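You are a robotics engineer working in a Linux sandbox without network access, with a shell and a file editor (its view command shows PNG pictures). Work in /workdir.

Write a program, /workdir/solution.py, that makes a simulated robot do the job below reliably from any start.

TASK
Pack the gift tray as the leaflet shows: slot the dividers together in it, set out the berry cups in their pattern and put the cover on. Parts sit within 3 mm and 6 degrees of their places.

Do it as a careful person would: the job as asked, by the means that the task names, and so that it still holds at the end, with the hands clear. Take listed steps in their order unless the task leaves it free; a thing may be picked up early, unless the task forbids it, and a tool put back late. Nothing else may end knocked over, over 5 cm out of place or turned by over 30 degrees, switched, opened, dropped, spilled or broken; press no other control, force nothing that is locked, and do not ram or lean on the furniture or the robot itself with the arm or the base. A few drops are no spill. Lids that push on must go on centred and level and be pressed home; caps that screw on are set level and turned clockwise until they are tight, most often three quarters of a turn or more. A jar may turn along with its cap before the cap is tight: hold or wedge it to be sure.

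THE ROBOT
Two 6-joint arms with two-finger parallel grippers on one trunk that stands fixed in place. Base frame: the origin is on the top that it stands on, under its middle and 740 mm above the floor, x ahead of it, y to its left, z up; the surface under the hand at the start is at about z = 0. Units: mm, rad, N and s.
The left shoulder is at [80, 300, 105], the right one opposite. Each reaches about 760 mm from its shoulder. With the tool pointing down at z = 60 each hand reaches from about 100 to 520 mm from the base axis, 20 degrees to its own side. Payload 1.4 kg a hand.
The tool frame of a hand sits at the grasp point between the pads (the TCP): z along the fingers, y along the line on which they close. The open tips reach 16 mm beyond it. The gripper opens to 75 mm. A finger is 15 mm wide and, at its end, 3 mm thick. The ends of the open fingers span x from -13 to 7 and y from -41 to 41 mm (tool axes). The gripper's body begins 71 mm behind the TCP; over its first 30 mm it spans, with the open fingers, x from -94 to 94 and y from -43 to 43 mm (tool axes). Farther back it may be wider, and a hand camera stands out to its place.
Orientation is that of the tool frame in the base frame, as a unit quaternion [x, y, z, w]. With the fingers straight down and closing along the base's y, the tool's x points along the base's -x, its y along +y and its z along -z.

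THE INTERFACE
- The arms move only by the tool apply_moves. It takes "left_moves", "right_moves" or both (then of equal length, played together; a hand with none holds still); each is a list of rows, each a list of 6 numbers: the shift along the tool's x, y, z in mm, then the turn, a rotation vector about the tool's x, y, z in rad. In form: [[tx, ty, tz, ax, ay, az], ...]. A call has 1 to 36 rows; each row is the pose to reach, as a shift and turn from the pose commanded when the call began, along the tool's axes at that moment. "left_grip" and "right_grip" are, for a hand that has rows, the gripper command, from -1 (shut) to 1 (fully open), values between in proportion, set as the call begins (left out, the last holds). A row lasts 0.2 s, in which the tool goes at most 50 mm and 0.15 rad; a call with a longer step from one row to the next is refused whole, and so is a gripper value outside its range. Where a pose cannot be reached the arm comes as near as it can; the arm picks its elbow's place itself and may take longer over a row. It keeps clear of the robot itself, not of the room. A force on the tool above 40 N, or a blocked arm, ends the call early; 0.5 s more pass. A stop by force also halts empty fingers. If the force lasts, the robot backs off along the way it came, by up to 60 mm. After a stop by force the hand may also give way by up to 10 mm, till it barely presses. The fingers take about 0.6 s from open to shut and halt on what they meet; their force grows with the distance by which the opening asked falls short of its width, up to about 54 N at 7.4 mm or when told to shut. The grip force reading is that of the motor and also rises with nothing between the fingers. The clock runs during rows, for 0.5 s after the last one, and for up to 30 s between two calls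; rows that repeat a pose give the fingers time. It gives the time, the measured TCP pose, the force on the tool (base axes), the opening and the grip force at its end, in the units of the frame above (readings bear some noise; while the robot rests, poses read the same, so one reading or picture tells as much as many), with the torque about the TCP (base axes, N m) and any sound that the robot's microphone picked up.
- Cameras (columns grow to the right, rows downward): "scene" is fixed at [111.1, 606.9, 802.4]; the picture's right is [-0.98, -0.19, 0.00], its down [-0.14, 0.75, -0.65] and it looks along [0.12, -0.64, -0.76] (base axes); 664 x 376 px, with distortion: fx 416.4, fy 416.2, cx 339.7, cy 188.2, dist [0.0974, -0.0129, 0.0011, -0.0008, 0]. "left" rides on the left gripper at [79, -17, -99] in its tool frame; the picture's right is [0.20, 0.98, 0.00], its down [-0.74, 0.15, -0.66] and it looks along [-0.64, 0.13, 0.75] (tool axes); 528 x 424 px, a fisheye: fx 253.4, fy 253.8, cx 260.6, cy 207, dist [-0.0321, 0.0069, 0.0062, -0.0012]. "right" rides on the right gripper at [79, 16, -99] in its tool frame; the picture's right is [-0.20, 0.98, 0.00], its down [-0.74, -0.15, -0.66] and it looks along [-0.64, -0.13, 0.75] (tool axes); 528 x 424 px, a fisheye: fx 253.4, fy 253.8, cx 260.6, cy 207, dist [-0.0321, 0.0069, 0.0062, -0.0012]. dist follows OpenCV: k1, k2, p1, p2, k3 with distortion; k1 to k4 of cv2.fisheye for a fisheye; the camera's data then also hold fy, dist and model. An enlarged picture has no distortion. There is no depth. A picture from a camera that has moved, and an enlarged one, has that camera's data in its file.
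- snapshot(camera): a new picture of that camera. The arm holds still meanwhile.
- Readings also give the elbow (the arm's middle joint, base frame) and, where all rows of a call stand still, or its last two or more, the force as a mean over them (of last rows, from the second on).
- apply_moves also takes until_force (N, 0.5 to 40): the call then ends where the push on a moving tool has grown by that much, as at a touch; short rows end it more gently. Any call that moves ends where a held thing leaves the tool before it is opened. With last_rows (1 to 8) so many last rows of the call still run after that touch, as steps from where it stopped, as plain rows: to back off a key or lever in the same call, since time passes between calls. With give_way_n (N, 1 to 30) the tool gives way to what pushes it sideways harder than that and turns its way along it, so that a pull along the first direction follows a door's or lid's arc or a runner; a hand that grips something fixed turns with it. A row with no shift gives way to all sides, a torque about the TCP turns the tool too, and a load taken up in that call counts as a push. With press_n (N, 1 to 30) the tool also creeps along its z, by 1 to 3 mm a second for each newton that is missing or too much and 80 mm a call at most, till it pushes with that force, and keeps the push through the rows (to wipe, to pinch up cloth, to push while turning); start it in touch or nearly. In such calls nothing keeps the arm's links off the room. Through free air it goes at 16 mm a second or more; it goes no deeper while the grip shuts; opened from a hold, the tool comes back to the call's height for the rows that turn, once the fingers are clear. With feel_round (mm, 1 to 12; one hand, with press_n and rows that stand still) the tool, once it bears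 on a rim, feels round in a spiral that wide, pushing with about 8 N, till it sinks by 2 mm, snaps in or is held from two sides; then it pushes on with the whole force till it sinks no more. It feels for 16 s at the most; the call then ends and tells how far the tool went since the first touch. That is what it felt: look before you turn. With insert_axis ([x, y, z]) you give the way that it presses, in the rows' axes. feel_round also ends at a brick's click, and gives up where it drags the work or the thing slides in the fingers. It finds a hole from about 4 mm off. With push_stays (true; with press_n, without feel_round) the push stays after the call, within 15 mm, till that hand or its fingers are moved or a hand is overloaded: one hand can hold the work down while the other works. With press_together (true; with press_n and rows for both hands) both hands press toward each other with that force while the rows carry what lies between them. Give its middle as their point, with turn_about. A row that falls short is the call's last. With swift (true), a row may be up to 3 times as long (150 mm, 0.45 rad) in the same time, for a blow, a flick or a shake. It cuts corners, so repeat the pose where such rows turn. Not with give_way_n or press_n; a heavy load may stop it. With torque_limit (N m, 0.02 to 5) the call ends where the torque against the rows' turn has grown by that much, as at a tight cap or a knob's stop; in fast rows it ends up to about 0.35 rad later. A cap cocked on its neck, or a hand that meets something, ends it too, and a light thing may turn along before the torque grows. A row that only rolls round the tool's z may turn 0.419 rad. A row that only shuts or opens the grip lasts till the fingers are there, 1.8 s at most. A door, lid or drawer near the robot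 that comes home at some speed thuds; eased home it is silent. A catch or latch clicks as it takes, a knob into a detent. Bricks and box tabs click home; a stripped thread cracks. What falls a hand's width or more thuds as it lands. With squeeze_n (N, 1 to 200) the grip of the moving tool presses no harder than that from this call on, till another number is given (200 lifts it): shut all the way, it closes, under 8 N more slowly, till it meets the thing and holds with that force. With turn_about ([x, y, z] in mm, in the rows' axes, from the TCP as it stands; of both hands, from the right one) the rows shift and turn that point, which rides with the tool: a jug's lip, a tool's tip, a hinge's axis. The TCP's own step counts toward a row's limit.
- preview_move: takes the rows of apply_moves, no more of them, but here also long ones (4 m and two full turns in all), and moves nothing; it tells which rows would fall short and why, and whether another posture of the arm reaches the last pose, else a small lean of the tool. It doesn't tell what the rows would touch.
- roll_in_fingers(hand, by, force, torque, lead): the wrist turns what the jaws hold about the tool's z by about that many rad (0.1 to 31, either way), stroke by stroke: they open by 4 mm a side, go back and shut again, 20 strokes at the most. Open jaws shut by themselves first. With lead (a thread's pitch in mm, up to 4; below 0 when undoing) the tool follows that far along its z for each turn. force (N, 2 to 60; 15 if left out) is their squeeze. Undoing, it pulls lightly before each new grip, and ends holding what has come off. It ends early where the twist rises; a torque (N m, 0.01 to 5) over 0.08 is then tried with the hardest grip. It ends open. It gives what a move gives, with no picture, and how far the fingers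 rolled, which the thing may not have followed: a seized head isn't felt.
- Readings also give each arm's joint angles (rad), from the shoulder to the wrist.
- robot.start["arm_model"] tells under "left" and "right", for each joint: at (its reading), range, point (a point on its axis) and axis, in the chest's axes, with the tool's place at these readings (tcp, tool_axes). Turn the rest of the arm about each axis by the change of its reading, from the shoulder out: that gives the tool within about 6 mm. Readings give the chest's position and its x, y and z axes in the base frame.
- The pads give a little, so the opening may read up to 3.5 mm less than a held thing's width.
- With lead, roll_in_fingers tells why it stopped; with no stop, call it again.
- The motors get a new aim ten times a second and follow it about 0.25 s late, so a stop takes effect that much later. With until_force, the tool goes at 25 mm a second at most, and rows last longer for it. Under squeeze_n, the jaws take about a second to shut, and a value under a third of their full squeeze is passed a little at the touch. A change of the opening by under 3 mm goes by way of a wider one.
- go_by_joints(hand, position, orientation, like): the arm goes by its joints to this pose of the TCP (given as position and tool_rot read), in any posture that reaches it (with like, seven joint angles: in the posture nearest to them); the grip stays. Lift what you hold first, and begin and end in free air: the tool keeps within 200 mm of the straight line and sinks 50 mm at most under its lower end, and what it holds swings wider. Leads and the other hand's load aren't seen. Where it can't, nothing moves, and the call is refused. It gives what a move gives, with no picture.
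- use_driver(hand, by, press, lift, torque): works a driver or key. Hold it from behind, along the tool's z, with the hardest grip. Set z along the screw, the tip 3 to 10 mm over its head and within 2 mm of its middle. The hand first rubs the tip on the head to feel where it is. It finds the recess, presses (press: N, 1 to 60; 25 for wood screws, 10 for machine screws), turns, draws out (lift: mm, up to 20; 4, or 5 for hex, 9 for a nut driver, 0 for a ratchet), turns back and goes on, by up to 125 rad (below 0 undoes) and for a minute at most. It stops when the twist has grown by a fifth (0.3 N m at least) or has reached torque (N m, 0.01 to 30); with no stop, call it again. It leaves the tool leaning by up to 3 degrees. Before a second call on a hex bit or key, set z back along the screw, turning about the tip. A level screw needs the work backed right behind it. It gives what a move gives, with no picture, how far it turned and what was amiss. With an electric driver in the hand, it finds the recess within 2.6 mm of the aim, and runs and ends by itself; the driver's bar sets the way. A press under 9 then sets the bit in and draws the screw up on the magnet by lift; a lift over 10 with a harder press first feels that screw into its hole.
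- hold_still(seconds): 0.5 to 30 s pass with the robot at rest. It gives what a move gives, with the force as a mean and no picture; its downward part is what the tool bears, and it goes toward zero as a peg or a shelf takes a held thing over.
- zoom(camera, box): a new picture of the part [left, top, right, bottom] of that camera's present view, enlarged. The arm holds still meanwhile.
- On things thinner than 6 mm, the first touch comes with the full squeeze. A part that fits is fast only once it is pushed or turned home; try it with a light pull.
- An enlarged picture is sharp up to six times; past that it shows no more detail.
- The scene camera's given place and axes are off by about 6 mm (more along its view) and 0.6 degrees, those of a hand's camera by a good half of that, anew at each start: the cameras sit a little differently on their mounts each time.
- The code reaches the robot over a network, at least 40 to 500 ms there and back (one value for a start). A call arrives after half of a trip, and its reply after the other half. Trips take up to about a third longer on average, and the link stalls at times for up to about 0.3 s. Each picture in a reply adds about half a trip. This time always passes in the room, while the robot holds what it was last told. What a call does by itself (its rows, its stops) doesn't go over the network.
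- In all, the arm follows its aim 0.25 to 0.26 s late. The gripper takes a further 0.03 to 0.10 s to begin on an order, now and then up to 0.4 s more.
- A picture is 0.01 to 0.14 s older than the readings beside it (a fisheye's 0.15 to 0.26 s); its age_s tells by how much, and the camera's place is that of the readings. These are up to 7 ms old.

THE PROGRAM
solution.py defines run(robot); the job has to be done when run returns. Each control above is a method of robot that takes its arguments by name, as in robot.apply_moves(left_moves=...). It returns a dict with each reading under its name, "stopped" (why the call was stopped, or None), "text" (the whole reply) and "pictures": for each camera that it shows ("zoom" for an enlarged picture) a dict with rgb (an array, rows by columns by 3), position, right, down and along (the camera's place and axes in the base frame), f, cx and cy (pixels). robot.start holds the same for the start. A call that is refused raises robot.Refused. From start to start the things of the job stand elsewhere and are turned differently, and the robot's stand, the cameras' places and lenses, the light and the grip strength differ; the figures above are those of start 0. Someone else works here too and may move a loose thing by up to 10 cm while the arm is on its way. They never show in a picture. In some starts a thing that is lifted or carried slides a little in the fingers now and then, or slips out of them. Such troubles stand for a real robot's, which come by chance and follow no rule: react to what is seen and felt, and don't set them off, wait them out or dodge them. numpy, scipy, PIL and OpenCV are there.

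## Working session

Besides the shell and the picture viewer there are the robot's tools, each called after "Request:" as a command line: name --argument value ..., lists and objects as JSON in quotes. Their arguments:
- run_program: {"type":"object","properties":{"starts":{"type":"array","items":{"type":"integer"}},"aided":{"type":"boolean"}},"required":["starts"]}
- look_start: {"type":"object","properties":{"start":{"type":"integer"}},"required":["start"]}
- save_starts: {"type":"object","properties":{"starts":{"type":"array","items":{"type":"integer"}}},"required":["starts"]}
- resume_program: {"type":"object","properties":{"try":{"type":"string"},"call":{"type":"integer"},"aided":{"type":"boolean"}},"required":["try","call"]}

Start 0 reads:
time_s: 0.0
left_position: [395.8, 295.4, 120.5]
left_tool_rot: [0.001, 1.0, -0.003, -0.011]
left_force: [-0.1, 0.4, -0.2]
left_ft_torque: [0.01, -0.01, -0.04]
left_width: 74.9
left_gripper_force: 0.1
left_joint angles: [0.01, 0.443, 0.0, 1.302, 1.417, 1.564, 0.009]
left_elbow: [192.8, 299.7, 345.5]
right_position: [396.9, -295.6, 126.5]
right_tool_rot: [0.002, 1.0, 0.003, -0.014]
right_force: [0.0, 0.6, 0.6]
right_ft_torque: [0.06, 0.02, 0.0]
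right_width: 74.9
right_gripper_force: 0.0
right_joint angles: [0.009, 0.457, 0.0, 1.262, 1.452, 1.564, 0.012]
right_elbow: [196.8, -296.5, 342.3]
chest position: [-0.0, 0.0, 105.0]
chest axes: [[1.0, 0.0, 0.0], [0.0, 1.0, 0.0], [0.0, 0.0, 1.0]]
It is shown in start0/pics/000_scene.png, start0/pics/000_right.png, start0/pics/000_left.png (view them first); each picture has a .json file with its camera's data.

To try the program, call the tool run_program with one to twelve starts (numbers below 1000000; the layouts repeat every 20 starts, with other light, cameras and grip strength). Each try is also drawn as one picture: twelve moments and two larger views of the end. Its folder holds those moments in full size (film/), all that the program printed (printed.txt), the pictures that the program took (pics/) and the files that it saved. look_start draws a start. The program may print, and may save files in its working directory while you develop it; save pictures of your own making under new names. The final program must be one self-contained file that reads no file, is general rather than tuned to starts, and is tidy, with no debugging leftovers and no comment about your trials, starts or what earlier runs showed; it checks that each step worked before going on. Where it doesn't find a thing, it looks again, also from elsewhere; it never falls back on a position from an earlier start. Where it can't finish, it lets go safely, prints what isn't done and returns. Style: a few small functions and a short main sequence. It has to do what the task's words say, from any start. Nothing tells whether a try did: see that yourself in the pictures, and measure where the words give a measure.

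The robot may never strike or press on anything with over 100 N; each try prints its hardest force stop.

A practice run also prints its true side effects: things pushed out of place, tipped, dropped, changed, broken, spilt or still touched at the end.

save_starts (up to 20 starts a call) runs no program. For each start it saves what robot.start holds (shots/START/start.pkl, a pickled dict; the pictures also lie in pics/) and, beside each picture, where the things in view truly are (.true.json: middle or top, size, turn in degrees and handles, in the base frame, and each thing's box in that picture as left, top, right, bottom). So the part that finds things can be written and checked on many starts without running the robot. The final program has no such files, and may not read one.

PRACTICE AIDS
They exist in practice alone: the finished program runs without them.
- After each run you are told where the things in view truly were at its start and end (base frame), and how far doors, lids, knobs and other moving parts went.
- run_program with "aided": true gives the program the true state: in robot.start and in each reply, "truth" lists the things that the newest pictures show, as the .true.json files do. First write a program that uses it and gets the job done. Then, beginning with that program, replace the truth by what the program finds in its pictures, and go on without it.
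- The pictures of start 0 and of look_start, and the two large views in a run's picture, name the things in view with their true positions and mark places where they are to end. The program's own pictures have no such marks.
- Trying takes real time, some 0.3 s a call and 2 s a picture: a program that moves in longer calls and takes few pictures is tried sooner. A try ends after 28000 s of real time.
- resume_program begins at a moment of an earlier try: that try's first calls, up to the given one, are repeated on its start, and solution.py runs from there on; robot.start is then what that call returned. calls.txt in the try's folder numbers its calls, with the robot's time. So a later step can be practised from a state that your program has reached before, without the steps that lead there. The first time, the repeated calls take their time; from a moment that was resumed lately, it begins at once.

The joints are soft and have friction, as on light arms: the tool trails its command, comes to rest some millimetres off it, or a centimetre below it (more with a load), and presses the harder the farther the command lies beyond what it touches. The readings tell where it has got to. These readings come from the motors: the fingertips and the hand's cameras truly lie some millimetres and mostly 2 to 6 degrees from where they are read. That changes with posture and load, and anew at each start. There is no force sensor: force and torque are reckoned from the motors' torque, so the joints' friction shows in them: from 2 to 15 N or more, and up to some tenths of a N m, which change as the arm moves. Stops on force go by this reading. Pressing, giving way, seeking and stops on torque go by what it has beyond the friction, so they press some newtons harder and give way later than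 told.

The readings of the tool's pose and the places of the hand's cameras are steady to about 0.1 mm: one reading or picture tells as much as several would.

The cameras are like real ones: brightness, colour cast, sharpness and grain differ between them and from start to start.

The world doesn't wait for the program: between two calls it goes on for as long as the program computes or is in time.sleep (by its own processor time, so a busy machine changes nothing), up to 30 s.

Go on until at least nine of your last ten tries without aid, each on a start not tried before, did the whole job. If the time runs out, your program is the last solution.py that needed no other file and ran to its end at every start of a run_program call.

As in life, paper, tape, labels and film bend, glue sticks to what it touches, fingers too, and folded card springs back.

```bash
cd /workdir; ls -laR . | head -50; cat start0/pics/*.json; nproc; free -g; python -V
```

```text
.:
total 16
drwxr-xr-x  4 agent agent 4096 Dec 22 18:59 .
drwxr-xr-x 22 root  root  4096 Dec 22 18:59 ..
drwxr-xr-x  2 agent agent 4096 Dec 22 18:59 pics
drwxr-xr-x  3 agent agent 4096 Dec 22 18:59 start0

./pics:
total 8
drwxr-xr-x 2 agent agent 4096 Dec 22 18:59 .
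drwxr-xr-x 4 agent agent 4096 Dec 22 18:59 ..

./start0:
total 12
drwxr-xr-x 3 agent agent 4096 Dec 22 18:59 .
drwxr-xr-x 4 agent agent 4096 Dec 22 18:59 ..
drwxr-xr-x 2 agent agent 4096 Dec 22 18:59 pics

./start0/pics:
total 920
drwxr-xr-x 2 agent agent   4096 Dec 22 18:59 .
drwxr-xr-x 3 agent agent   4096 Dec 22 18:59 ..
-rw-r--r-- 1 agent agent    273 Jan  1  1970 000_left.json
-rw-r--r-- 1 agent agent 287500 Jan  1  1970 000_left.png
-rw-r--r-- 1 agent agent    275 Jan  1  1970 000_right.json
-rw-r--r-- 1 agent agent 292040 Jan  1  1970 000_right.png
-rw-r--r-- 1 agent agent    271 Jan  1  1970 000_scene.json
-rw-r--r-- 1 agent agent 335416 Jan  1  1970 000_scene.png
{"position": [318.6, 279.5, 221.5], "right": [-0.2018, 0.9794, -0.0022], "down": [0.7533, 0.1566, 0.6387], "along": [0.6259, 0.1273, -0.7694], "f": 253.4, "cx": 260.6, "cy": 207.0, "fy": 253.8, "dist": [-0.0321, 0.0069, 0.0062, -0.0012], "model": "fisheye", "age_s": 0.211}{"position": [321.4, -279.3, 229.2], "right": [0.2068, 0.9784, -0.0001], "down": [0.7558, -0.1598, 0.6351], "along": [0.6213, -0.1314, -0.7724], "f": 253.4, "cx": 260.6, "cy": 207.0, "fy": 253.8, "dist": [-0.0321, 0.0069, 0.0062, -0.0012], "model": "fisheye", "age_s": 0.198}{"position": [111.1, 606.9, 802.4], "right": [-0.9822, -0.188, 0.0], "down": [-0.1428, 0.746, -0.6505], "along": [0.1223, -0.6389, -0.7595], "f": 416.4, "cx": 339.7, "cy": 188.2, "fy": 416.2, "dist": [0.0974, -0.0129, 0.0011, -0.0008, 0], "model": "radial", "age_s": 0.1}2
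               total        used        free      shared  buff/cache   available
Mem:               3           0           3           0           0           3
Swap:              0           0           0
Python 3.13.15
```

View /workdir/start0/pics/000_scene.png

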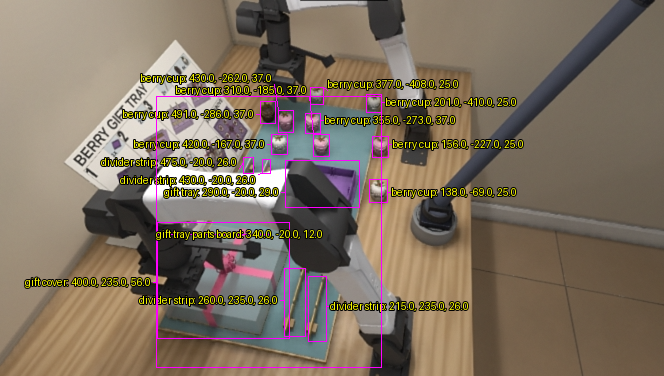

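View /workdir/start0/pics/000_right.png

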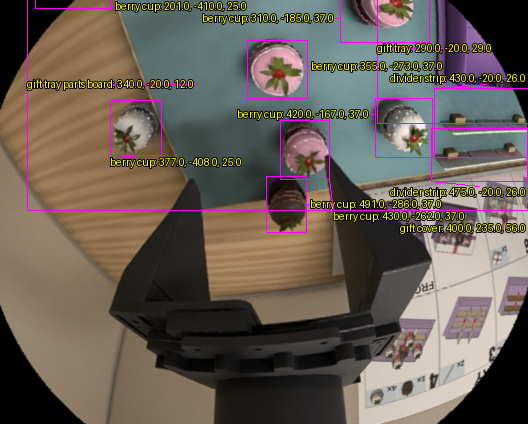

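View /workdir/start0/pics/000_left.png

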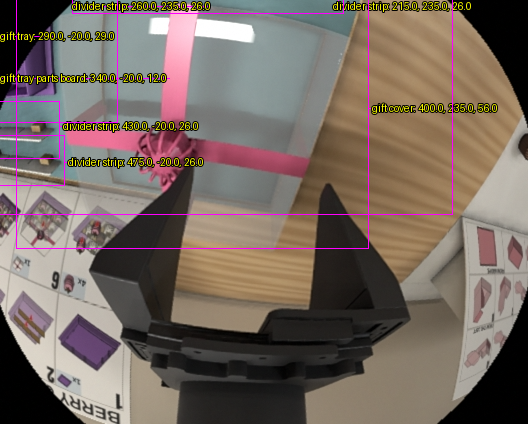

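Request:
save_starts --starts '[0,1,2,3,4,5,6,7,8,9,10,11,12,13,14,15,16,17,18,19]'

```text
shots/0: start.pkl, pics/000_scene.true.json, pics/000_right.true.json, pics/000_left.true.json
shots/1: start.pkl, pics/000_scene.true.json, pics/000_right.true.json, pics/000_left.true.json
shots/2: start.pkl, pics/000_scene.true.json, pics/000_right.true.json, pics/000_left.true.json
shots/3: start.pkl, pics/000_scene.true.json, pics/000_right.true.json, pics/000_left.true.json
shots/4: start.pkl, pics/000_scene.true.json, pics/000_right.true.json, pics/000_left.true.json
shots/5: start.pkl, pics/000_scene.true.json, pics/000_right.true.json, pics/000_left.true.json
shots/6: start.pkl, pics/000_scene.true.json, pics/000_right.true.json, pics/000_left.true.json
shots/7: start.pkl, pics/000_scene.true.json, pics/000_right.true.json, pics/000_left.true.json
shots/8: start.pkl, pics/000_scene.true.json, pics/000_right.true.json, pics/000_left.true.json
shots/9: start.pkl, pics/000_scene.true.json, pics/000_right.true.json, pics/000_left.true.json
shots/10: start.pkl, pics/000_scene.true.json, pics/000_right.true.json, pics/000_left.true.json
shots/11: start.pkl, pics/000_scene.true.json, pics/000_right.true.json, pics/000_left.true.json
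shots/12: start.pkl, pics/000_scene.true.json, pics/000_right.true.json, pics/000_left.true.json
shots/13: start.pkl, pics/000_scene.true.json, pics/000_right.true.json, pics/000_left.true.json
shots/14: start.pkl, pics/000_scene.true.json, pics/000_right.true.json, pics/000_left.true.json
shots/15: start.pkl, pics/000_scene.true.json, pics/000_right.true.json, pics/000_left.true.json
shots/16: start.pkl, pics/000_scene.true.json, pics/000_right.true.json, pics/000_left.true.json
shots/17: start.pkl, pics/000_scene.true.json, pics/000_right.true.json, pics/000_left.true.json
shots/18: start.pkl, pics/000_scene.true.json, pics/000_right.true.json, pics/000_left.true.json
shots/19: start.pkl, pics/000_scene.true.json, pics/000_right.true.json, pics/000_left.true.json
```

Request:
look_start --start 1

```text
time_s: 0.0
left_position: [398.3, 295.1, 112.9]
left_tool_rot: [-0.001, 1.0, -0.004, -0.006]
left_force: [0.0, -0.6, -0.4]
left_ft_torque: [0.0, -0.03, 0.01]
left_width: 74.8
left_gripper_force: 0.0
left_joint angles: [0.009, 0.442, 0.0, 1.332, 1.379, 1.562, 0.01]
left_elbow: [192.5, 299.7, 344.9]
right_position: [395.8, -295.5, 120.3]
right_tool_rot: [0.003, 1.0, 0.003, -0.018]
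right_force: [0.3, 0.7, 0.1]
right_ft_torque: [0.01, -0.01, 0.06]
right_width: 75.1
right_gripper_force: 0.1
right_joint angles: [0.009, 0.459, 0.0, 1.285, 1.436, 1.564, 0.014]
right_elbow: [195.9, -300.5, 342.1]
chest position: [-0.0, 0.2, 104.8]
chest axes: [[1.0, 0.0, 0.0], [0.0, 1.0, 0.0], [0.0, 0.0, 1.0]]
pictures: runs/002_start1/pics/000_scene.png, runs/002_start1/pics/000_right.png, runs/002_start1/pics/000_left.png
```

```bash
cd /workdir; ls -R shots/0 runs; cat shots/0/pics/000_scene.true.json; echo; python -c "
import pickle
d=pickle.load(open('shots/0/start.pkl','rb'))
for k,v in d.items():
    if k=='pictures':
        for c,p in v.items(): print(c,{a:(b if a!='rgb' else b.shape) for a,b in p.items()})
    else: print(k,repr(v))
"
```

```text
runs:
002_start1

runs/002_start1:
pics

runs/002_start1/pics:
000_left.json
000_left.png
000_right.json
000_right.png
000_scene.json
000_scene.png

shots/0:
pics
start.pkl

shots/0/pics:
000_left.json
000_left.png
000_left.true.json
000_right.json
000_right.png
000_right.true.json
000_scene.json
000_scene.png
000_scene.true.json
{"time_s": 0.0, "things": [{"name": "divider strip", "centre": [215.0, 235.0, 26.0], "size": [168.0, 2.0, 28.0], "yaw": -90.0, "tilt": 0, "foot_top_z": [12.0, 40.0], "box": [308, 276, 326, 341]}, {"name": "divider strip", "centre": [260.0, 235.0, 26.0], "size": [168.0, 2.0, 28.0], "yaw": -90.0, "tilt": 0, "foot_top_z": [12.0, 40.0], "box": [284, 268, 305, 336]}, {"name": "divider strip", "centre": [430.0, -20.0, 26.0], "size": [168.0, 2.0, 28.0], "yaw": -90.0, "tilt": 0, "foot_top_z": [12.0, 40.0], "box": [262, 159, 270, 173]}, {"name": "divider strip", "centre": [475.0, -20.0, 26.0], "size": [168.0, 2.0, 28.0], "yaw": -90.0, "tilt": 0, "foot_top_z": [12.0, 40.0], "box": [243, 157, 253, 173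]}, {"name": "berry cup", "centre": [355.0, -273.0, 37.0], "size": [41.0, 41.0, 50.0], "yaw": -34.0, "tilt": 0, "foot_top_z": [12.0, 62.0], "box": [305, 113, 320, 133]}, {"name": "berry cup", "centre": [420.0, -167.0, 37.0], "size": [41.0, 41.0, 50.0], "yaw": -131.0, "tilt": 0, "foot_top_z": [12.0, 62.0], "box": [271, 134, 287, 154]}, {"name": "berry cup", "centre": [156.0, -227.0, 25.0], "size": [41.0, 41.0, 50.0], "yaw": -162.0, "tilt": 0, "foot_top_z": [0.0, 50.0], "box": [372, 136, 388, 157]}, {"name": "berry cup", "centre": [201.0, -410.0, 25.0], "size": [41.0, 41.0, 50.0], "yaw": -115.0, "tilt": 0, "foot_top_z": [0.0, 50.0], "box": [366, 94, 381, 112]}, {"name": "berry cup", "centre": [491.0, -286.0, 37.0], "size": [41.0, 41.0, 50.0], "yaw": -167.0, "tilt": 0, "foot_top_z": [12.0, 62.0], "box": [260, 101, 275, 123]}, {"name": "berry cup", "centre": [138.0, -69.0, 25.0], "size": [41.0, 41.0, 50.0], "yaw": -30.0, "tilt": 0, "foot_top_z": [0.0, 50.0], "box": [369, 179, 387, 202]}, {"name": "berry cup", "centre": [310.0, -185.0, 37.0], "size": [41.0, 41.0, 50.0], "yaw": 172.0, "tilt": 0, "foot_top_z": [12.0, 62.0], "box": [313, 134, 329, 156]}, {"name": "berry cup", "centre": [377.0, -408.0, 25.0], "size": [41.0, 41.0, 50.0], "yaw": -124.0, "tilt": 0, "foot_top_z": [0.0, 50.0], "box": [310, 87, 323, 104]}, {"name": "berry cup", "centre": [430.0, -262.0, 37.0], "size": [41.0, 41.0, 50.0], "yaw": 99.0, "tilt": 0, "foot_top_z": [12.0, 62.0], "box": [278, 110, 293, 132]}, {"name": "gift cover", "centre": [400.0, 235.0, 56.0], "size": [184.0, 184.0, 88.0], "yaw": -90.0, "tilt": 0, "foot_top_z": [12.0, 100.0], "box": [157, 222, 289, 338]}, {"name": "gift tray parts board", "centre": [340.0, -20.0, 12.0], "size": [740.0, 330.0, 24.0], "yaw": -90.0, "tilt": 0, "foot_top_z": [0.0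, 24.0], "box": [156, 96, 381, 367]}, {"name": "gift tray", "centre": [290.0, -20.0, 29.0], "size": [194.0, 194.0, 33.0], "yaw": -90.0, "tilt": 0, "foot_top_z": [12.0, 45.0], "box": [285, 160, 359, 207]}]}
stopped None
text 'time_s: 0.0\nleft_position: [395.8, 295.4, 120.5]\nleft_tool_rot: [0.001, 1.0, -0.003, -0.011]\nleft_force: [-0.1, 0.4, -0.2]\nleft_ft_torque: [0.01, -0.01, -0.04]\nleft_width: 74.9\nleft_gripper_force: 0.1\nleft_joint angles: [0.01, 0.443, 0.0, 1.302, 1.417, 1.564, 0.009]\nleft_elbow: [192.8, 299.7, 345.5]\nright_position: [396.9, -295.6, 126.5]\nright_tool_rot: [0.002, 1.0, 0.003, -0.014]\nright_force: [0.0, 0.6, 0.6]\nright_ft_torque: [0.06, 0.02, 0.0]\nright_width: 74.9\nright_gripper_force: 0.0\nright_joint angles: [0.009, 0.457, 0.0, 1.262, 1.452, 1.564, 0.012]\nright_elbow: [196.8, -296.5, 342.3]\nchest position: [-0.0, 0.0, 105.0]\nchest axes: [[1.0, 0.0, 0.0], [0.0, 1.0, 0.0], [0.0, 0.0, 1.0]]'
time_s 0.0
left_position [395.8, 295.4, 120.5]
left_tool_rot [0.001, 1.0, -0.003, -0.011]
left_force [-0.1, 0.4, -0.2]
left_ft_torque [0.01, -0.01, -0.04]
left_width 74.9
left_gripper_force 0.1
left_joint angles [0.01, 0.443, 0.0, 1.302, 1.417, 1.564, 0.009]
left_elbow [192.8, 299.7, 345.5]
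right_position [396.9, -295.6, 126.5]
right_tool_rot [0.002, 1.0, 0.003, -0.014]
right_force [0.0, 0.6, 0.6]
right_ft_torque [0.06, 0.02, 0.0]
right_width 74.9
right_gripper_force 0.0
right_joint angles [0.009, 0.457, 0.0, 1.262, 1.452, 1.564, 0.012]
right_elbow [196.8, -296.5, 342.3]
chest position [-0.0, 0.0, 105.0]
chest axes [[1.0, 0.0, 0.0], [0.0, 1.0, 0.0], [0.0, 0.0, 1.0]]
scene {'position': array([111.1, 606.9, 802.4]), 'right': array([-0.9822, -0.188 ,  0.    ]), 'down': array([-0.1428,  0.746 , -0.6505]), 'along': array([ 0.1223, -0.6389, -0.7595]), 'f': 416.4, 'cx': 339.7, 'cy': 188.2, 'fy': 416.2, 'dist': array([ 0.0974, -0.0129,  0.0011, -0.0008,  0.    ]), 'model': 'radial', 'age_s': 0.1, 'rgb': (376, 664, 3)}
right {'position': array([ 321.4, -279.3,  229.2]), 'right': array([ 2.068e-01,  9.784e-01, -1.000e-04]), 'down': array([ 0.7558, -0.1598,  0.6351]), 'along': array([ 0.6213, -0.1314, -0.7724]), 'f': 253.4, 'cx': 260.6, 'cy': 207.0, 'fy': 253.8, 'dist': array([-0.0321,  0.0069,  0.0062, -0.0012]), 'model': 'fisheye', 'age_s': 0.198, 'rgb': (424, 528, 3)}
left {'position': array([318.6, 279.5, 221.5]), 'right': array([-0.2018,  0.9794, -0.0022]), 'down': array([0.7533, 0.1566, 0.6387]), 'along': array([ 0.6259,  0.1273, -0.7694]), 'f': 253.4, 'cx': 260.6, 'cy': 207.0, 'fy': 253.8, 'dist': array([-0.0321,  0.0069,  0.0062, -0.0012]), 'model': 'fisheye', 'age_s': 0.211, 'rgb': (424, 528, 3)}
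arm_model {'left': {'at': [0.0096, 0.44401, 0.0, 1.30202, 1.41791, 1.56434, 0.00873], 'range': [[-2.58309, 3.01942], [-1.53589, 2.05949], [0.0, 0.0], [0.03491, 3.05433], [-1.53589, 1.53589], [0.03491, 3.10669], [-2.05949, 2.05949]], 'point': [[60.0, 300.0, -40.9], [80.0, 299.8, 0.0], [80.0, 299.8, 0.0], [193.4, 298.7, 238.4], [445.1, 296.3, 254.8], [482.9, 295.9, 180.0], [442.7, 296.1, 145.6]], 'axis': [[0.0, 0.0, -1.0], [0.0096, 1.0, 0.0], [0.0, 0.0, 0.0], [0.0096, 1.0, 0.0], [0.0096, 1.0, 0.0], [0.9997, -0.0096, -0.0222], [0.0223, 0.0063, 0.9997]], 'slides': [False, False, False, False, False, False, False], 'tcp': [395.7, 295.3, 15.6], 'tool_axes': [[-0.9998, 0.001, 0.0223], [0.0008, 1.0, -0.0063], [-0.0223, -0.0063, -0.9997]]}, 'right': {'at': [0.00785, 0.45693, 0.0, 1.261, 1.45142, 1.56416, 0.01152], 'range': [[-2.58309, 3.01942], [-1.53589, 2.05949], [0.0, 0.0], [0.03491, 3.05433], [-1.53589, 1.53589], [0.03491, 3.10669], [-2.05949, 2.05949]], 'point': [[60.0, -300.0, -40.9], [80.0, -299.8, 0.0], [80.0, -299.8, 0.0], [196.5, -298.9, 237.0], [447.6, -296.9, 260.4], [485.0, -296.6, 185.3], [444.6, -296.7, 151.1]], 'axis': [[0.0, 0.0, 1.0], [-0.0079, 1.0, 0.0], [0.0, 0.0, 0.0], [-0.0079, 1.0, 0.0], [-0.0079, 1.0, 0.0], [-0.9996, -0.0079, 0.0277], [-0.0278, 0.0064, -0.9996]], 'slides': [False, False, False, False, False, False, False], 'tcp': [396.9, -295.7, 21.4], 'tool_axes': [[-0.9996, 0.0037, 0.0278], [0.0039, 1.0, 0.0063], [-0.0278, 0.0064, -0.9996]]}}
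```

View /workdir/runs/002_start1/pics/000_scene.png

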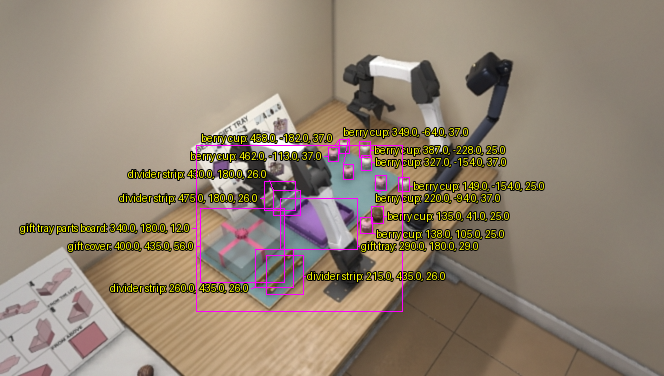

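```bash
cd /workdir; cat > tab.py <<'E'
import json,pickle,numpy as np
for s in range(20):
    T={}
    for c in ['scene','left','right']:
        for t in json.load(open(f'shots/{s}/pics/000_{c}.true.json'))['things']:
            T[(t['name'],tuple(t['centre']))]=t
    d=pickle.load(open(f'shots/{s}/start.pkl','rb'))
    p=d['pictures']['scene']
    print('==',s,'cam',p['position'],p['along'],p['f'],p['rgb'].shape, d['pictures']['left']['f'],d['pictures']['left']['rgb'].shape, d['left_position'],d['right_position'])
    for n in sorted(set(k[0] for k in T)):
        print('  ',n,[ (*[int(x) for x in t['centre']],int(t['yaw'])) for k,t in T.items() if k[0]==n], set(tuple(t['size']) for k,t in T.items() if k[0]==n))
E
python tab.py
python -c "
from PIL import Image
import pickle
W=Image.new('RGB',(664*3,376*4))
for s in range(12):
    d=pickle.load(open(f'shots/{s}/start.pkl','rb'))
    W.paste(Image.fromarray(d['pictures']['scene']['rgb']),((s%3)*664,(s//3)*376))
W.save('m.png')
"
```

```text
== 0 cam [111.1 606.9 802.4] [ 0.1223 -0.6389 -0.7595] 416.4 (376, 664, 3) 253.4 (424, 528, 3) [395.8, 295.4, 120.5] [396.9, -295.6, 126.5]
   berry cup [(355, -273, 37, -34), (420, -167, 37, -131), (156, -227, 25, -162), (201, -410, 25, -115), (491, -286, 37, -167), (138, -69, 25, -30), (310, -185, 37, 172), (377, -408, 25, -124), (430, -262, 37, 99)] {(41.0, 41.0, 50.0)}
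   divider strip [(215, 235, 26, -90), (260, 235, 26, -90), (430, -20, 26, -90), (475, -20, 26, -90)] {(168.0, 2.0, 28.0)}
   gift cover [(400, 235, 56, -90)] {(184.0, 184.0, 88.0)}
   gift tray [(290, -20, 29, -90)] {(194.0, 194.0, 33.0)}
   gift tray parts board [(340, -20, 12, -90)] {(740.0, 330.0, 24.0)}
== 1 cam [-505.3 1075.8 1296.5] [ 0.4414 -0.5766 -0.6875] 493.4 (376, 664, 3) 253.4 (424, 528, 3) [398.3, 295.1, 112.9] [395.8, -295.5, 120.3]
   berry cup [(138, 105, 25, 8), (327, -154, 37, 92), (220, -94, 37, 14), (458, -182, 37, 21), (135, 41, 25, -34), (387, -228, 25, -170), (462, -113, 37, -136), (149, -154, 25, -96), (349, -64, 37, -64)] {(41.0, 41.0, 50.0)}
   divider strip [(215, 435, 26, -90), (260, 435, 26, -90), (430, 180, 26, -90), (475, 180, 26, -90)] {(168.0, 2.0, 28.0)}
   gift cover [(400, 435, 56, -90)] {(184.0, 184.0, 88.0)}
   gift tray [(290, 180, 29, -90)] {(194.0, 194.0, 33.0)}
   gift tray parts board [(340, 180, 12, -90)] {(740.0, 330.0, 24.0)}
== 2 cam [-185.9 -370.7  945.9] [ 0.3799  0.4704 -0.7965] 493.4 (376, 664, 3) 253.4 (424, 528, 3) [398.4, 294.8, 113.7] [397.9, -295.5, 125.2]
   berry cup [(308, -169, 37, -108), (422, -228, 37, 22), (130, 9, 25, -17), (258, -249, 37, -17), (129, 220, 19, -97), (416, -312, 25, 126), (134, -117, 25, -71), (460, -67, 37, -77), (215, -135, 37, -23)] {(41.0, 41.0, 50.0)}
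   divider strip [(215, 335, 26, -90), (260, 335, 26, -90), (430, 80, 26, -90), (475, 80, 26, -90)] {(168.0, 2.0, 28.0)}
   gift cover [(400, 432, 56, 96)] {(184.0, 184.0, 88.0)}
   gift tray [(290, 80, 29, -90)] {(194.0, 194.0, 33.0)}
   gift tray parts board [(340, 80, 12, -90)] {(740.0, 330.0, 24.0)}
== 3 cam [-57.1 360.1 988.7] [ 0.2491 -0.5621 -0.7886] 421.5 (376, 664, 3) 253.4 (424, 528, 3) [398.3, 295.1, 111.6] [188.4, -629.4, 116.9]
   berry cup [(305, -513, 37, -11), (479, -398, 37, -110), (337, -581, 37, 120), (145, -512, 25, -71), (130, -181, 25, -157), (186, -608, 25, -57), (456, -643, 19, 138), (313, -420, 37, -134), (229, -503, 37, 24)] {(41.0, 41.0, 50.0)}
   divider strip [(215, 35, 26, -90), (260, 35, 26, -90), (430, -220, 26, -90), (475, -220, 26, -90)] {(168.0, 2.0, 28.0)}
   gift cover [(382, 131, 56, -3)] {(184.0, 184.0, 88.0)}
   truffle [(300, 488, 8, 126), (200, 483, 8, 36)] {(41.0, 41.0, 36.0)}
== 4 cam [-512.9  817.4 1509.5] [ 0.4472 -0.3775 -0.8109] 493.4 (376, 664, 3) 253.4 (424, 528, 3) [392.0, 296.0, 108.0] [397.5, -295.2, 122.2]
   berry cup [(463, -35, 37, -119), (145, 32, 25, -150), (135, 184, 25, -40), (286, -112, 37, -73), (142, -54, 25, -32), (217, -234, 21, 166), (314, -252, 19, -5), (382, -213, 25, -25), (214, -79, 37, 150)] {(41.0, 41.0, 50.0)}
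   divider strip [(215, 435, 26, -90), (260, 435, 26, -90), (430, 180, 26, -90), (475, 180, 26, -90)] {(168.0, 2.0, 28.0)}
   gift cover [(400, 435, 56, -90)] {(184.0, 184.0, 88.0)}
   gift tray [(290, 180, 29, -90)] {(194.0, 194.0, 33.0)}
   gift tray parts board [(340, 180, 12, -90)] {(740.0, 330.0, 24.0)}
== 5 cam [-136.6 -276.8  908.6] [ 0.3875  0.3284 -0.8614] 375.8 (376, 664, 3) 253.4 (424, 528, 3) [391.9, 295.0, 114.0] [397.2, -295.6, 119.5]
   berry cup [(448, -57, 37, -66), (322, -106, 37, 54), (240, -43, 37, 108), (407, -128, 37, -14), (137, 166, 25, -26), (255, -274, 25, -48), (174, -258, 25, -136), (468, -207, 37, 27), (136, -183, 25, -43)] {(41.0, 41.0, 50.0)}
   divider strip [(215, 385, 26, -90), (260, 385, 26, -90), (430, 130, 26, -90), (475, 130, 26, -90)] {(168.0, 2.0, 28.0)}
   gift cover [(373, 397, 56, -90)] {(184.0, 184.0, 88.0)}
   gift tray [(290, 130, 29, -90)] {(194.0, 194.0, 33.0)}
   gift tray parts board [(340, 130, 12, -90)] {(740.0, 330.0, 24.0)}
== 6 cam [  65.5    2.4 1087.5] [ 0.1388  0.0642 -0.9882] 365.4 (376, 664, 3) 253.4 (424, 528, 3) [396.9, 295.5, 113.1] [396.0, -295.3, 119.4]
   berry cup [(456, -81, 37, -71), (295, -152, 37, -127), (182, -147, 37, 111), (256, -329, 25, 36), (121, 165, 25, 50), (155, -82, 25, 18), (401, -206, 37, -151), (194, -239, 37, -138), (492, -189, 37, 75)] {(41.0, 41.0, 50.0)}
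   divider strip [(215, 335, 26, -90), (260, 335, 26, -90), (430, 80, 26, -90), (475, 80, 26, -90)] {(168.0, 2.0, 28.0)}
   gift cover [(387, 390, 56, -105)] {(184.0, 184.0, 88.0)}
   gift tray [(290, 80, 29, -90)] {(194.0, 194.0, 33.0)}
   gift tray parts board [(340, 80, 12, -90)] {(740.0, 330.0, 24.0)}
== 7 cam [  28.2 -334.9  944.1] [ 0.2041  0.4861 -0.8497] 473.0 (376, 664, 3) 253.4 (424, 528, 3) [397.1, 294.9, 112.9] [396.5, -295.5, 119.1]
   berry cup [(132, -30, 25, 77), (415, -224, 25, 102), (363, -53, 37, 165), (452, -133, 37, -150), (144, 213, 25, -85), (269, -119, 37, 57), (289, -30, 37, 101), (203, -136, 37, 8), (307, -228, 25, 124)] {(41.0, 41.0, 50.0)}
   divider strip [(215, 435, 26, -90), (260, 435, 26, -90), (430, 180, 26, -90), (475, 180, 26, -90)] {(168.0, 2.0, 28.0)}
   gift cover [(456, 516, 53, 80)] {(184.0, 184.0, 88.0)}
   gift tray [(290, 180, 29, -90)] {(194.0, 194.0, 33.0)}
   gift tray parts board [(340, 180, 12, -90)] {(740.0, 330.0, 24.0)}
== 8 cam [-122.6  973.6  411.1] [ 0.3386 -0.885  -0.3196] 493.4 (376, 664, 3) 253.4 (424, 528, 3) [396.8, 294.9, 128.6] [399.3, -296.2, 125.8]
   berry cup [(344, -303, 19, -144), (74, -142, 25, -16), (513, -131, 19, -91), (347, -153, 37, 18), (88, 68, 25, 35), (136, -288, 19, 6), (210, -287, 25, -160), (369, -8, 37, 140), (419, -214, 37, 20)] {(41.0, 41.0, 50.0)}
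   divider strip [(165, 385, 26, -90), (210, 385, 26, -90), (380, 130, 26, -90), (425, 130, 26, -90)] {(168.0, 2.0, 28.0)}
   gift cover [(327, 477, 56, -179)] {(184.0, 184.0, 88.0)}
   gift tray leaflet [(573, 160, 133, -91)] {(420.0, 193.0, 265.0)}
   gift tray parts board [(290, 130, 12, -90)] {(740.0, 330.0, 24.0)}
== 9 cam [  61.2   11.2 1094.5] [ 0.1136  0.0675 -0.9912] 319.2 (376, 664, 3) 253.4 (424, 528, 3) [395.8, 295.2, 114.7] [394.8, -295.8, 121.8]
   berry cup [(310, -266, 25, -85), (321, -81, 37, 58), (367, -194, 37, -103), (211, -54, 37, 66), (453, -122, 37, 177), (134, -165, 25, -113), (129, -69, 25, 130), (237, -195, 37, 28), (469, -22, 37, -67)] {(41.0, 41.0, 50.0)}
   divider strip [(215, 385, 26, -90), (260, 385, 26, -90), (430, 130, 26, -90), (475, 130, 26, -90)] {(168.0, 2.0, 28.0)}
   gift cover [(383, 456, 56, -94)] {(184.0, 184.0, 88.0)}
   gift tray [(290, 130, 29, -90)] {(194.0, 194.0, 33.0)}
   gift tray parts board [(340, 130, 12, -90)] {(740.0, 330.0, 24.0)}
== 10 cam [ -3.4 504.9 909.8] [ 0.2082 -0.525  -0.8252] 420.6 (376, 664, 3) 253.4 (424, 528, 3) [397.9, 295.4, 112.2] [398.3, -295.7, 119.0]
   berry cup [(156, -385, 25, 121), (445, -225, 37, 153), (147, -162, 25, -79), (349, -332, 37, -26), (181, -268, 37, 98), (348, -209, 37, -99), (457, -371, 37, 18), (137, 34, 25, 127), (316, -451, 19, -40)] {(41.0, 41.0, 50.0)}
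   divider strip [(215, 235, 26, -90), (260, 235, 26, -90), (430, -20, 26, -90), (475, -20, 26, -90)] {(168.0, 2.0, 28.0)}
   gift cover [(432, 302, 54, -91)] {(184.0, 184.0, 88.0)}
   gift tray [(290, -20, 29, -90)] {(194.0, 194.0, 33.0)}
   gift tray parts board [(340, -20, 12, -90)] {(740.0, 330.0, 24.0)}
== 11 cam [-258.6  672.2 1216. ] [ 0.4061 -0.3895 -0.8267] 493.4 (376, 664, 3) 253.4 (424, 528, 3) [396.7, 295.2, 112.2] [396.8, -296.0, 119.2]
   berry cup [(113, 18, 19, 94), (469, 4, 37, 40), (237, 43, 37, 73), (316, -109, 37, -84), (131, -142, 25, -83), (472, -95, 37, 137), (412, -181, 37, -55), (326, -2, 37, -95), (326, -229, 25, -113)] {(41.0, 41.0, 50.0)}
   divider strip [(215, 435, 26, -90), (260, 435, 26, -90), (430, 180, 26, -90), (475, 180, 26, -90)] {(168.0, 2.0, 28.0)}
   gift cover [(380, 469, 56, -85)] {(184.0, 184.0, 88.0)}
   gift tray [(290, 180, 29, -90)] {(194.0, 194.0, 33.0)}
   gift tray parts board [(340, 180, 12, -90)] {(740.0, 330.0, 24.0)}
== 12 cam [-258.8 -435.2  835.9] [ 0.5356  0.3827 -0.7528] 432.2 (376, 664, 3) 253.4 (424, 528, 3) [398.3, 295.2, 122.8] [397.6, -295.6, 116.7]
   berry cup [(462, -253, 37, -111), (317, -336, 25, -51), (153, -250, 25, -29), (152, -141, 25, -43), (123, 225, 19, 86), (147, -64, 25, 119), (431, -108, 37, 68), (143, 76, 25, 33), (442, -320, 25, -179)] {(41.0, 41.0, 50.0)}
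   divider strip [(215, 335, 26, -90), (260, 335, 26, -90), (430, 80, 26, -90), (475, 80, 26, -90)] {(168.0, 2.0, 28.0)}
   gift cover [(400, 335, 56, -90)] {(184.0, 184.0, 88.0)}
   gift tray [(290, 80, 29, -90)] {(194.0, 194.0, 33.0)}
   gift tray parts board [(340, 80, 12, -90)] {(740.0, 330.0, 24.0)}
== 13 cam [-151.2  114.3 1041.8] [ 0.3887 -0.063  -0.9192] 429.2 (376, 664, 3) 253.4 (424, 528, 3) [395.9, 295.2, 111.8] [396.8, -296.4, 118.7]
   berry cup [(119, -77, 19, 54), (445, -315, 25, -101), (148, 14, 25, 99), (297, -158, 37, 146), (150, 169, 25, -37), (443, -250, 37, -11), (287, -246, 37, -52), (410, -58, 37, 158), (471, -122, 37, 166)] {(41.0, 41.0, 50.0)}
   divider strip [(215, 335, 26, -90), (260, 335, 26, -90), (430, 80, 26, -90), (475, 80, 26, -90)] {(168.0, 2.0, 28.0)}
   gift cover [(396, 290, 56, 89)] {(184.0, 184.0, 88.0)}
   gift tray [(290, 80, 29, -90)] {(194.0, 194.0, 33.0)}
   gift tray parts board [(340, 80, 12, -90)] {(740.0, 330.0, 24.0)}
== 14 cam [-803.3 1903.5 1035.1] [ 0.4949 -0.7731 -0.3967] 493.4 (376, 664, 3) 253.4 (424, 528, 3) [395.8, 294.7, 113.0] [396.1, -295.3, 119.9]
   berry cup [(307, -96, 37, 28), (123, 56, 25, -174), (307, 32, 37, -59), (127, -137, 25, 2), (323, 326, 37, -137), (361, -212, 25, 135), (455, -57, 37, 42), (150, -26, 25, -51), (431, -220, 21, 11)] {(41.0, 41.0, 50.0)}
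   divider strip [(215, 435, 26, -90), (260, 435, 26, -90), (430, 180, 26, -90), (475, 180, 26, -90)] {(168.0, 2.0, 28.0)}
   gift cover [(435, 533, 54, 162)] {(184.0, 184.0, 88.0)}
   gift tray [(290, 180, 29, -90)] {(194.0, 194.0, 33.0)}
   gift tray parts board [(340, 180, 12, -90)] {(740.0, 330.0, 24.0)}
== 15 cam [-666.4 1497.6  806.1] [ 0.5124 -0.7684 -0.3834] 493.4 (376, 664, 3) 253.4 (424, 528, 3) [398.8, 295.5, 114.5] [397.7, -294.6, 119.1]
   berry cup [(240, -107, 37, -153), (152, 10, 25, -131), (116, -64, 19, -76), (455, -84, 37, 86), (307, -110, 37, 165), (311, 33, 37, -37), (475, 50, 37, -55), (417, -15, 37, 94)] {(41.0, 41.0, 50.0)}
   divider strip [(215, 435, 26, -90), (260, 435, 26, -90), (430, 180, 26, -90), (475, 180, 26, -90)] {(168.0, 2.0, 28.0)}
   gift cover [(397, 534, 56, -105)] {(184.0, 184.0, 88.0)}
   gift tray [(290, 180, 29, -90)] {(194.0, 194.0, 33.0)}
   gift tray leaflet [(621, 187, 133, -89)] {(420.0, 193.0, 265.0)}
   gift tray parts board [(340, 180, 12, -90)] {(740.0, 330.0, 24.0)}
== 16 cam [-118.7  205.2 1428.4] [ 0.2668 -0.0644 -0.9616] 493.4 (376, 664, 3) 253.4 (424, 528, 3) [397.6, 295.4, 111.3] [397.2, -295.1, 119.0]
   berry cup [(133, -22, 25, -29), (448, -120, 37, -147), (278, -61, 37, 82), (397, -198, 37, -80), (155, -148, 25, -14), (345, -115, 37, -169), (434, -348, 19, -177), (151, 169, 25, -78), (499, -213, 37, -32)] {(41.0, 41.0, 50.0)}
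   divider strip [(215, 335, 26, -90), (260, 335, 26, -90), (430, 80, 26, -90), (475, 80, 26, -90)] {(168.0, 2.0, 28.0)}
   gift cover [(388, 386, 56, 178)] {(184.0, 184.0, 88.0)}
   gift tray [(290, 80, 29, -90)] {(194.0, 194.0, 33.0)}
   gift tray parts board [(340, 80, 12, -90)] {(740.0, 330.0, 24.0)}
== 17 cam [ -97.5  315.  1070.4] [ 0.2671 -0.1739 -0.9478] 400.9 (376, 664, 3) 253.4 (424, 528, 3) [395.9, 295.2, 112.7] [398.4, -295.7, 119.0]
   berry cup [(149, 120, 25, 166), (404, -48, 37, 66), (157, -174, 25, 102), (310, -237, 19, 172), (472, -119, 37, 144), (317, -83, 37, -147), (469, -6, 37, -81), (157, -36, 25, -121), (263, 4, 37, -98)] {(41.0, 41.0, 50.0)}
   divider strip [(215, 435, 26, -90), (260, 435, 26, -90), (430, 180, 26, -90), (475, 180, 26, -90)] {(168.0, 2.0, 28.0)}
   gift cover [(392, 505, 56, -165)] {(184.0, 184.0, 88.0)}
   gift tray [(290, 180, 29, -90)] {(194.0, 194.0, 33.0)}
   gift tray parts board [(340, 180, 12, -90)] {(740.0, 330.0, 24.0)}
== 18 cam [-212.4 1753.9  585.4] [ 0.2545 -0.9306 -0.2632] 493.4 (376, 664, 3) 253.4 (424, 528, 3) [397.0, 294.9, 117.1] [395.4, -295.6, 123.8]
   berry cup [(247, -223, 25, -170), (115, -182, 19, 101), (451, -29, 37, 134), (411, -113, 37, 172), (420, 42, 37, 33), (375, -243, 19, 39), (478, -161, 37, 161), (324, 3, 37, 60)] {(41.0, 41.0, 50.0)}
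   divider strip [(215, 435, 26, -90), (260, 435, 26, -90), (430, 180, 26, -90), (475, 180, 26, -90)] {(168.0, 2.0, 28.0)}
   gift cover [(379, 526, 56, 92)] {(184.0, 184.0, 88.0)}
   gift tray [(290, 180, 29, -90)] {(194.0, 194.0, 33.0)}
   gift tray leaflet [(615, 180, 133, -90)] {(420.0, 193.0, 265.0)}
   gift tray parts board [(340, 180, 12, -90)] {(740.0, 330.0, 24.0)}
== 19 cam [-354.6 1705.8 1381.3] [ 0.2667 -0.7612 -0.5911] 493.4 (376, 664, 3) 253.4 (424, 528, 3) [399.1, 295.0, 118.4] [396.5, -295.3, 120.8]
   berry cup [(138, -224, 25, -116), (465, -191, 37, -43), (147, 27, 25, -63), (350, -225, 37, -136), (228, -173, 37, -91), (288, -127, 37, -15), (463, -110, 37, 133), (276, -330, 25, -123)] {(41.0, 41.0, 50.0)}
   divider strip [(215, 335, 26, -90), (260, 335, 26, -90), (430, 80, 26, -90), (475, 80, 26, -90)] {(168.0, 2.0, 28.0)}
   gift cover [(400, 335, 56, -90)] {(184.0, 184.0, 88.0)}
   gift tray [(290, 80, 29, -90)] {(194.0, 194.0, 33.0)}
   gift tray leaflet [(619, 82, 133, -91)] {(420.0, 193.0, 265.0)}
   gift tray parts board [(340, 80, 12, -90)] {(740.0, 330.0, 24.0)}
```

View /workdir/m.png

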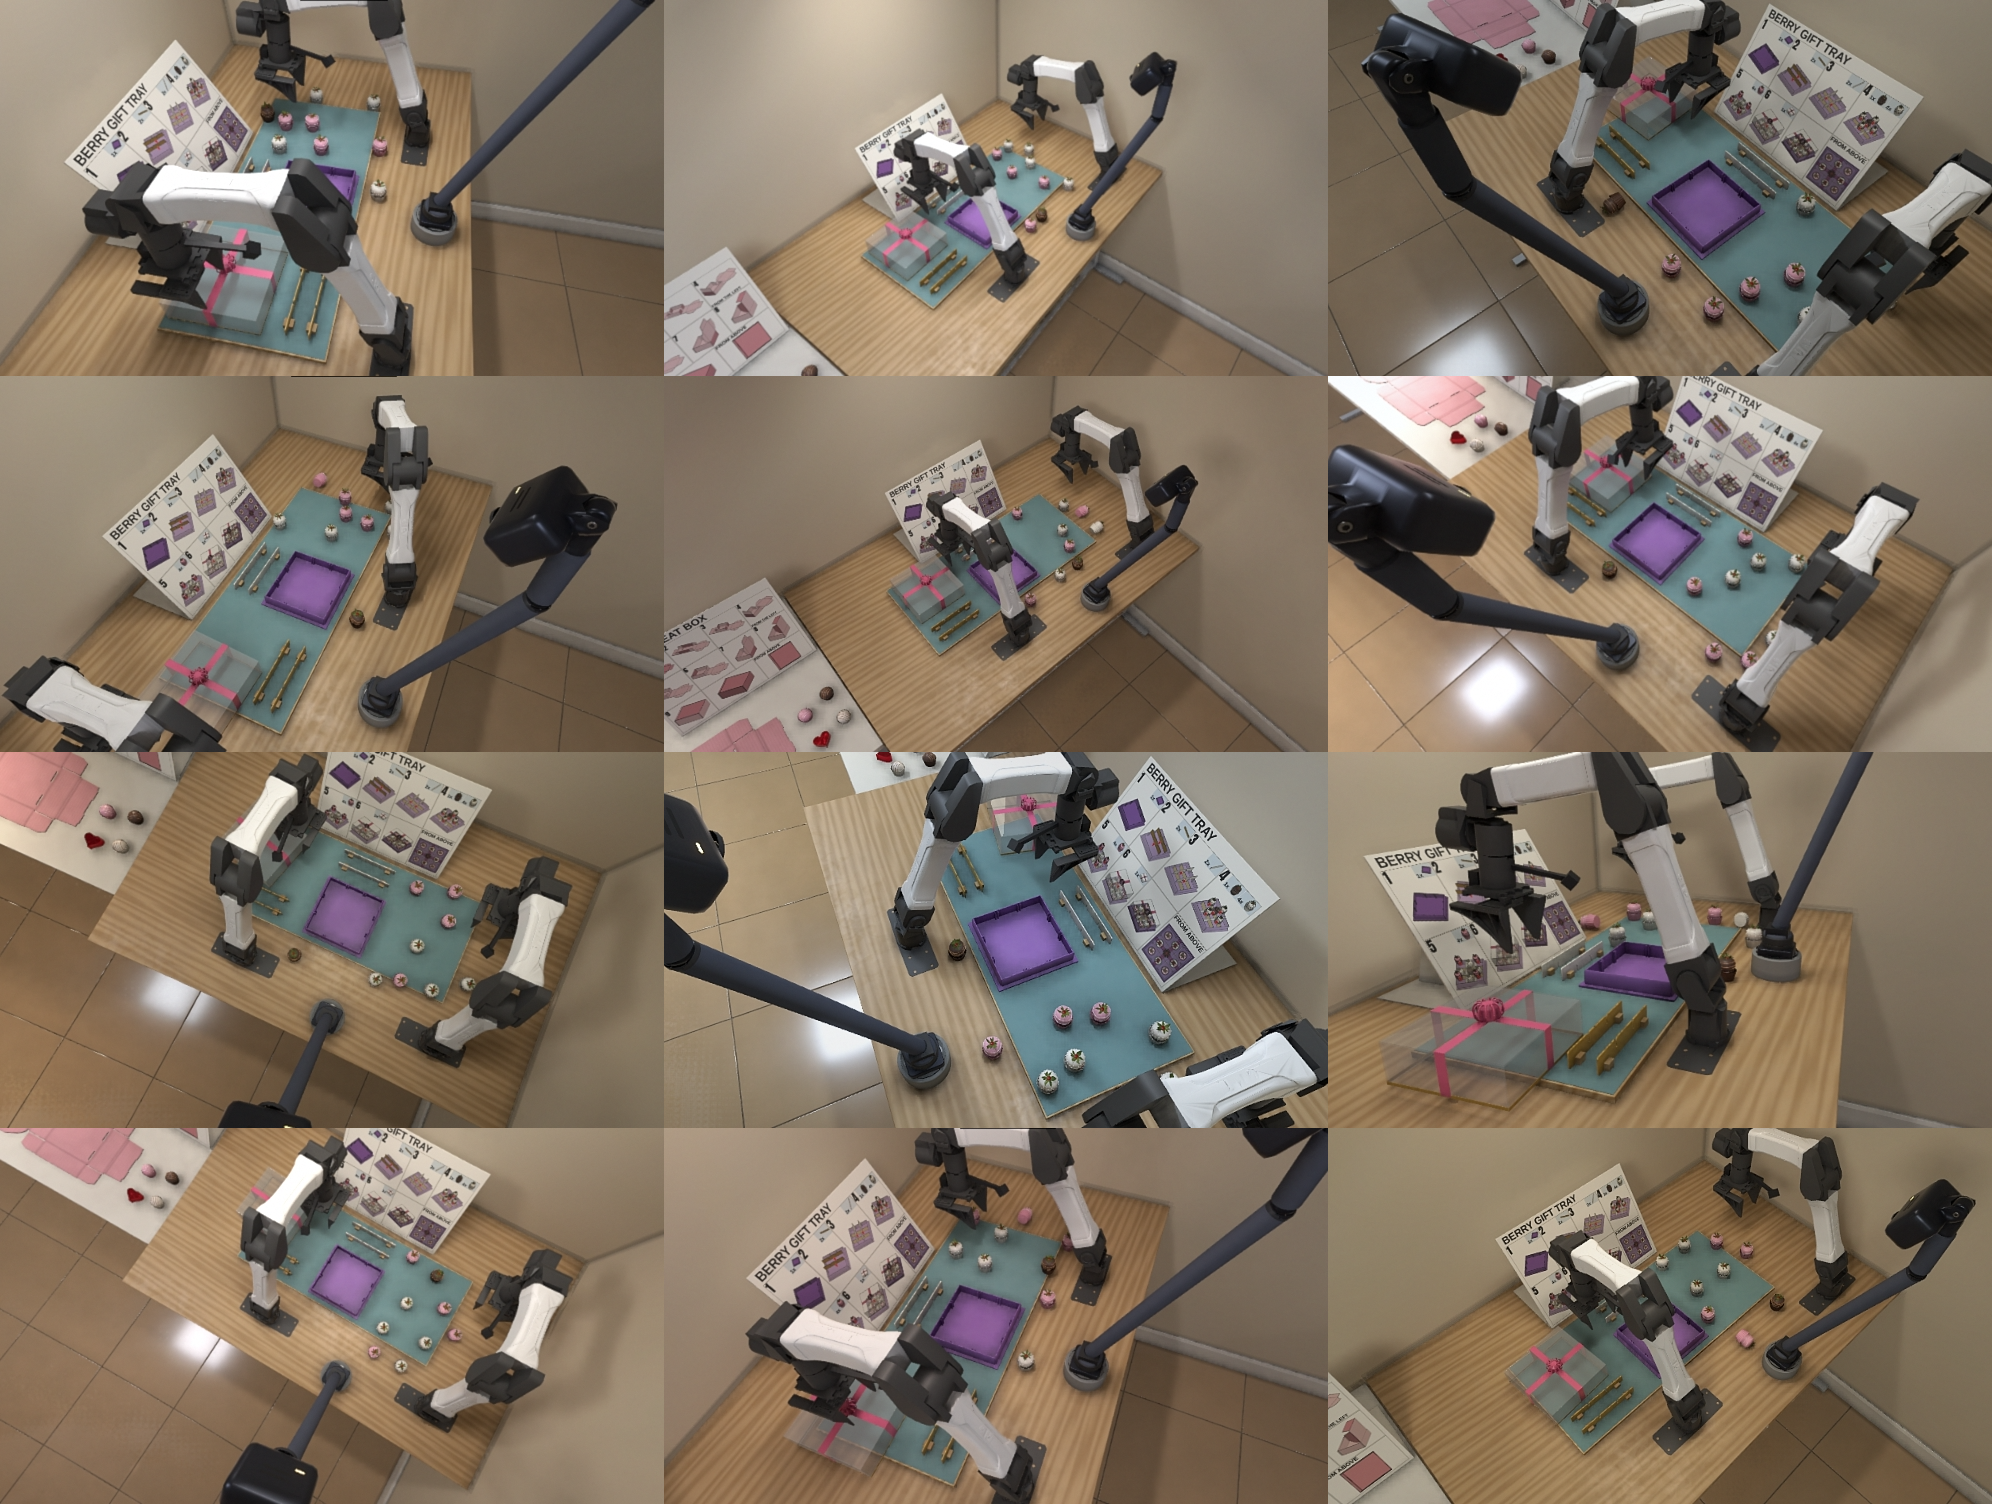

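```bash
cd /workdir; cat > solution.py <<'E'
import numpy as np
from PIL import Image
def run(robot):
    boxes=[(385,0,605,215),(400,10,500,110),(470,40,580,150),(385,70,490,160),(460,110,550,200),(310,150,450,270),(385,140,475,205),(245,40,370,150),(250,125,330,190),(260,185,310,225),(400,240,490,310)]
    for i,b in enumerate(boxes):
        r=robot.zoom(camera='scene',box=list(b))
        p=r['pictures']['zoom']
        print(r['time_s'],{k:(v if k!='rgb' else v.shape) for k,v in p.items()})
    print(r['text'])
    print([m for m in dir(robot) if not m.startswith('_')])
E
```

```text
(no output)
```

Request:
run_program --starts '[2]'

```text
start 2: the program crashed; ended at 1 s after 1 calls; force stops 0; side effects: none; picture: runs/003_start2/film.png
truly, at the start (base frame, mm): divider strip middle [215.0, 335.0, 26.0], turned -90.0 degrees; divider strip middle [260.0, 335.0, 26.0], turned -90.0 degrees; divider strip middle [430.0, 80.0, 26.0], turned -90.0 degrees; divider strip middle [475.0, 80.0, 26.0], turned -90.0 degrees; berry cup middle [308.0, -169.0, 37.0], turned -108.0 degrees; berry cup middle [422.0, -228.0, 37.0], turned 22.0 degrees; berry cup middle [130.0, 9.0, 25.0], turned -17.0 degrees; berry cup middle [258.0, -249.0, 37.0], turned -17.0 degrees; berry cup middle [129.0, 220.0, 19.0], turned -97.0 degrees; berry cup middle [416.0, -312.0, 25.0], turned 126.0 degrees; berry cup middle [134.0, -117.0, 25.0], turned -71.0 degrees; berry cup middle [460.0, -67.0, 37.0], turned -77.0 degrees; berry cup middle [215.0, -135.0, 37.0], turned -23.0 degrees; gift cover middle [400.0, 432.0, 56.0], turned 96.0 degrees; gift tray parts board middle [340.0, 80.0, 12.0], turned -90.0 degrees; gift tray middle [290.0, 80.0, 29.0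], turned -90.0 degrees
truly, at the end (base frame, mm): divider strip middle [215.0, 335.0, 26.0], turned -90.0 degrees; divider strip middle [260.0, 335.0, 26.0], turned -90.0 degrees; divider strip middle [430.0, 80.0, 26.0], turned -90.0 degrees; divider strip middle [475.0, 80.0, 26.0], turned -90.0 degrees; berry cup middle [308.0, -169.0, 37.0], turned -108.0 degrees; berry cup middle [422.0, -228.0, 37.0], turned 22.0 degrees; berry cup middle [130.0, 9.0, 25.0], turned -17.0 degrees; berry cup middle [258.0, -249.0, 37.0], turned -17.0 degrees; berry cup middle [129.0, 220.0, 19.0], turned -97.0 degrees; berry cup middle [416.0, -312.0, 25.0], turned 126.0 degrees; berry cup middle [134.0, -117.0, 25.0], turned -71.0 degrees; berry cup middle [460.0, -67.0, 37.0], turned -77.0 degrees; berry cup middle [215.0, -135.0, 37.0], turned -23.0 degrees; gift cover middle [400.0, 432.0, 56.0], turned 96.0 degrees; gift tray parts board middle [340.0, 80.0, 12.0], turned -90.0 degrees; gift tray middle [290.0, 80.0, 29.0], turned -90.0 degrees
Traceback (most recent call last):
  File "solution.py", line 8, in run
    print(r['time_s'],{k:(v if k!='rgb' else v.shape) for k,v in p.items()})
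          ~^^^^^^^^^^
KeyError: 'time_s'
```

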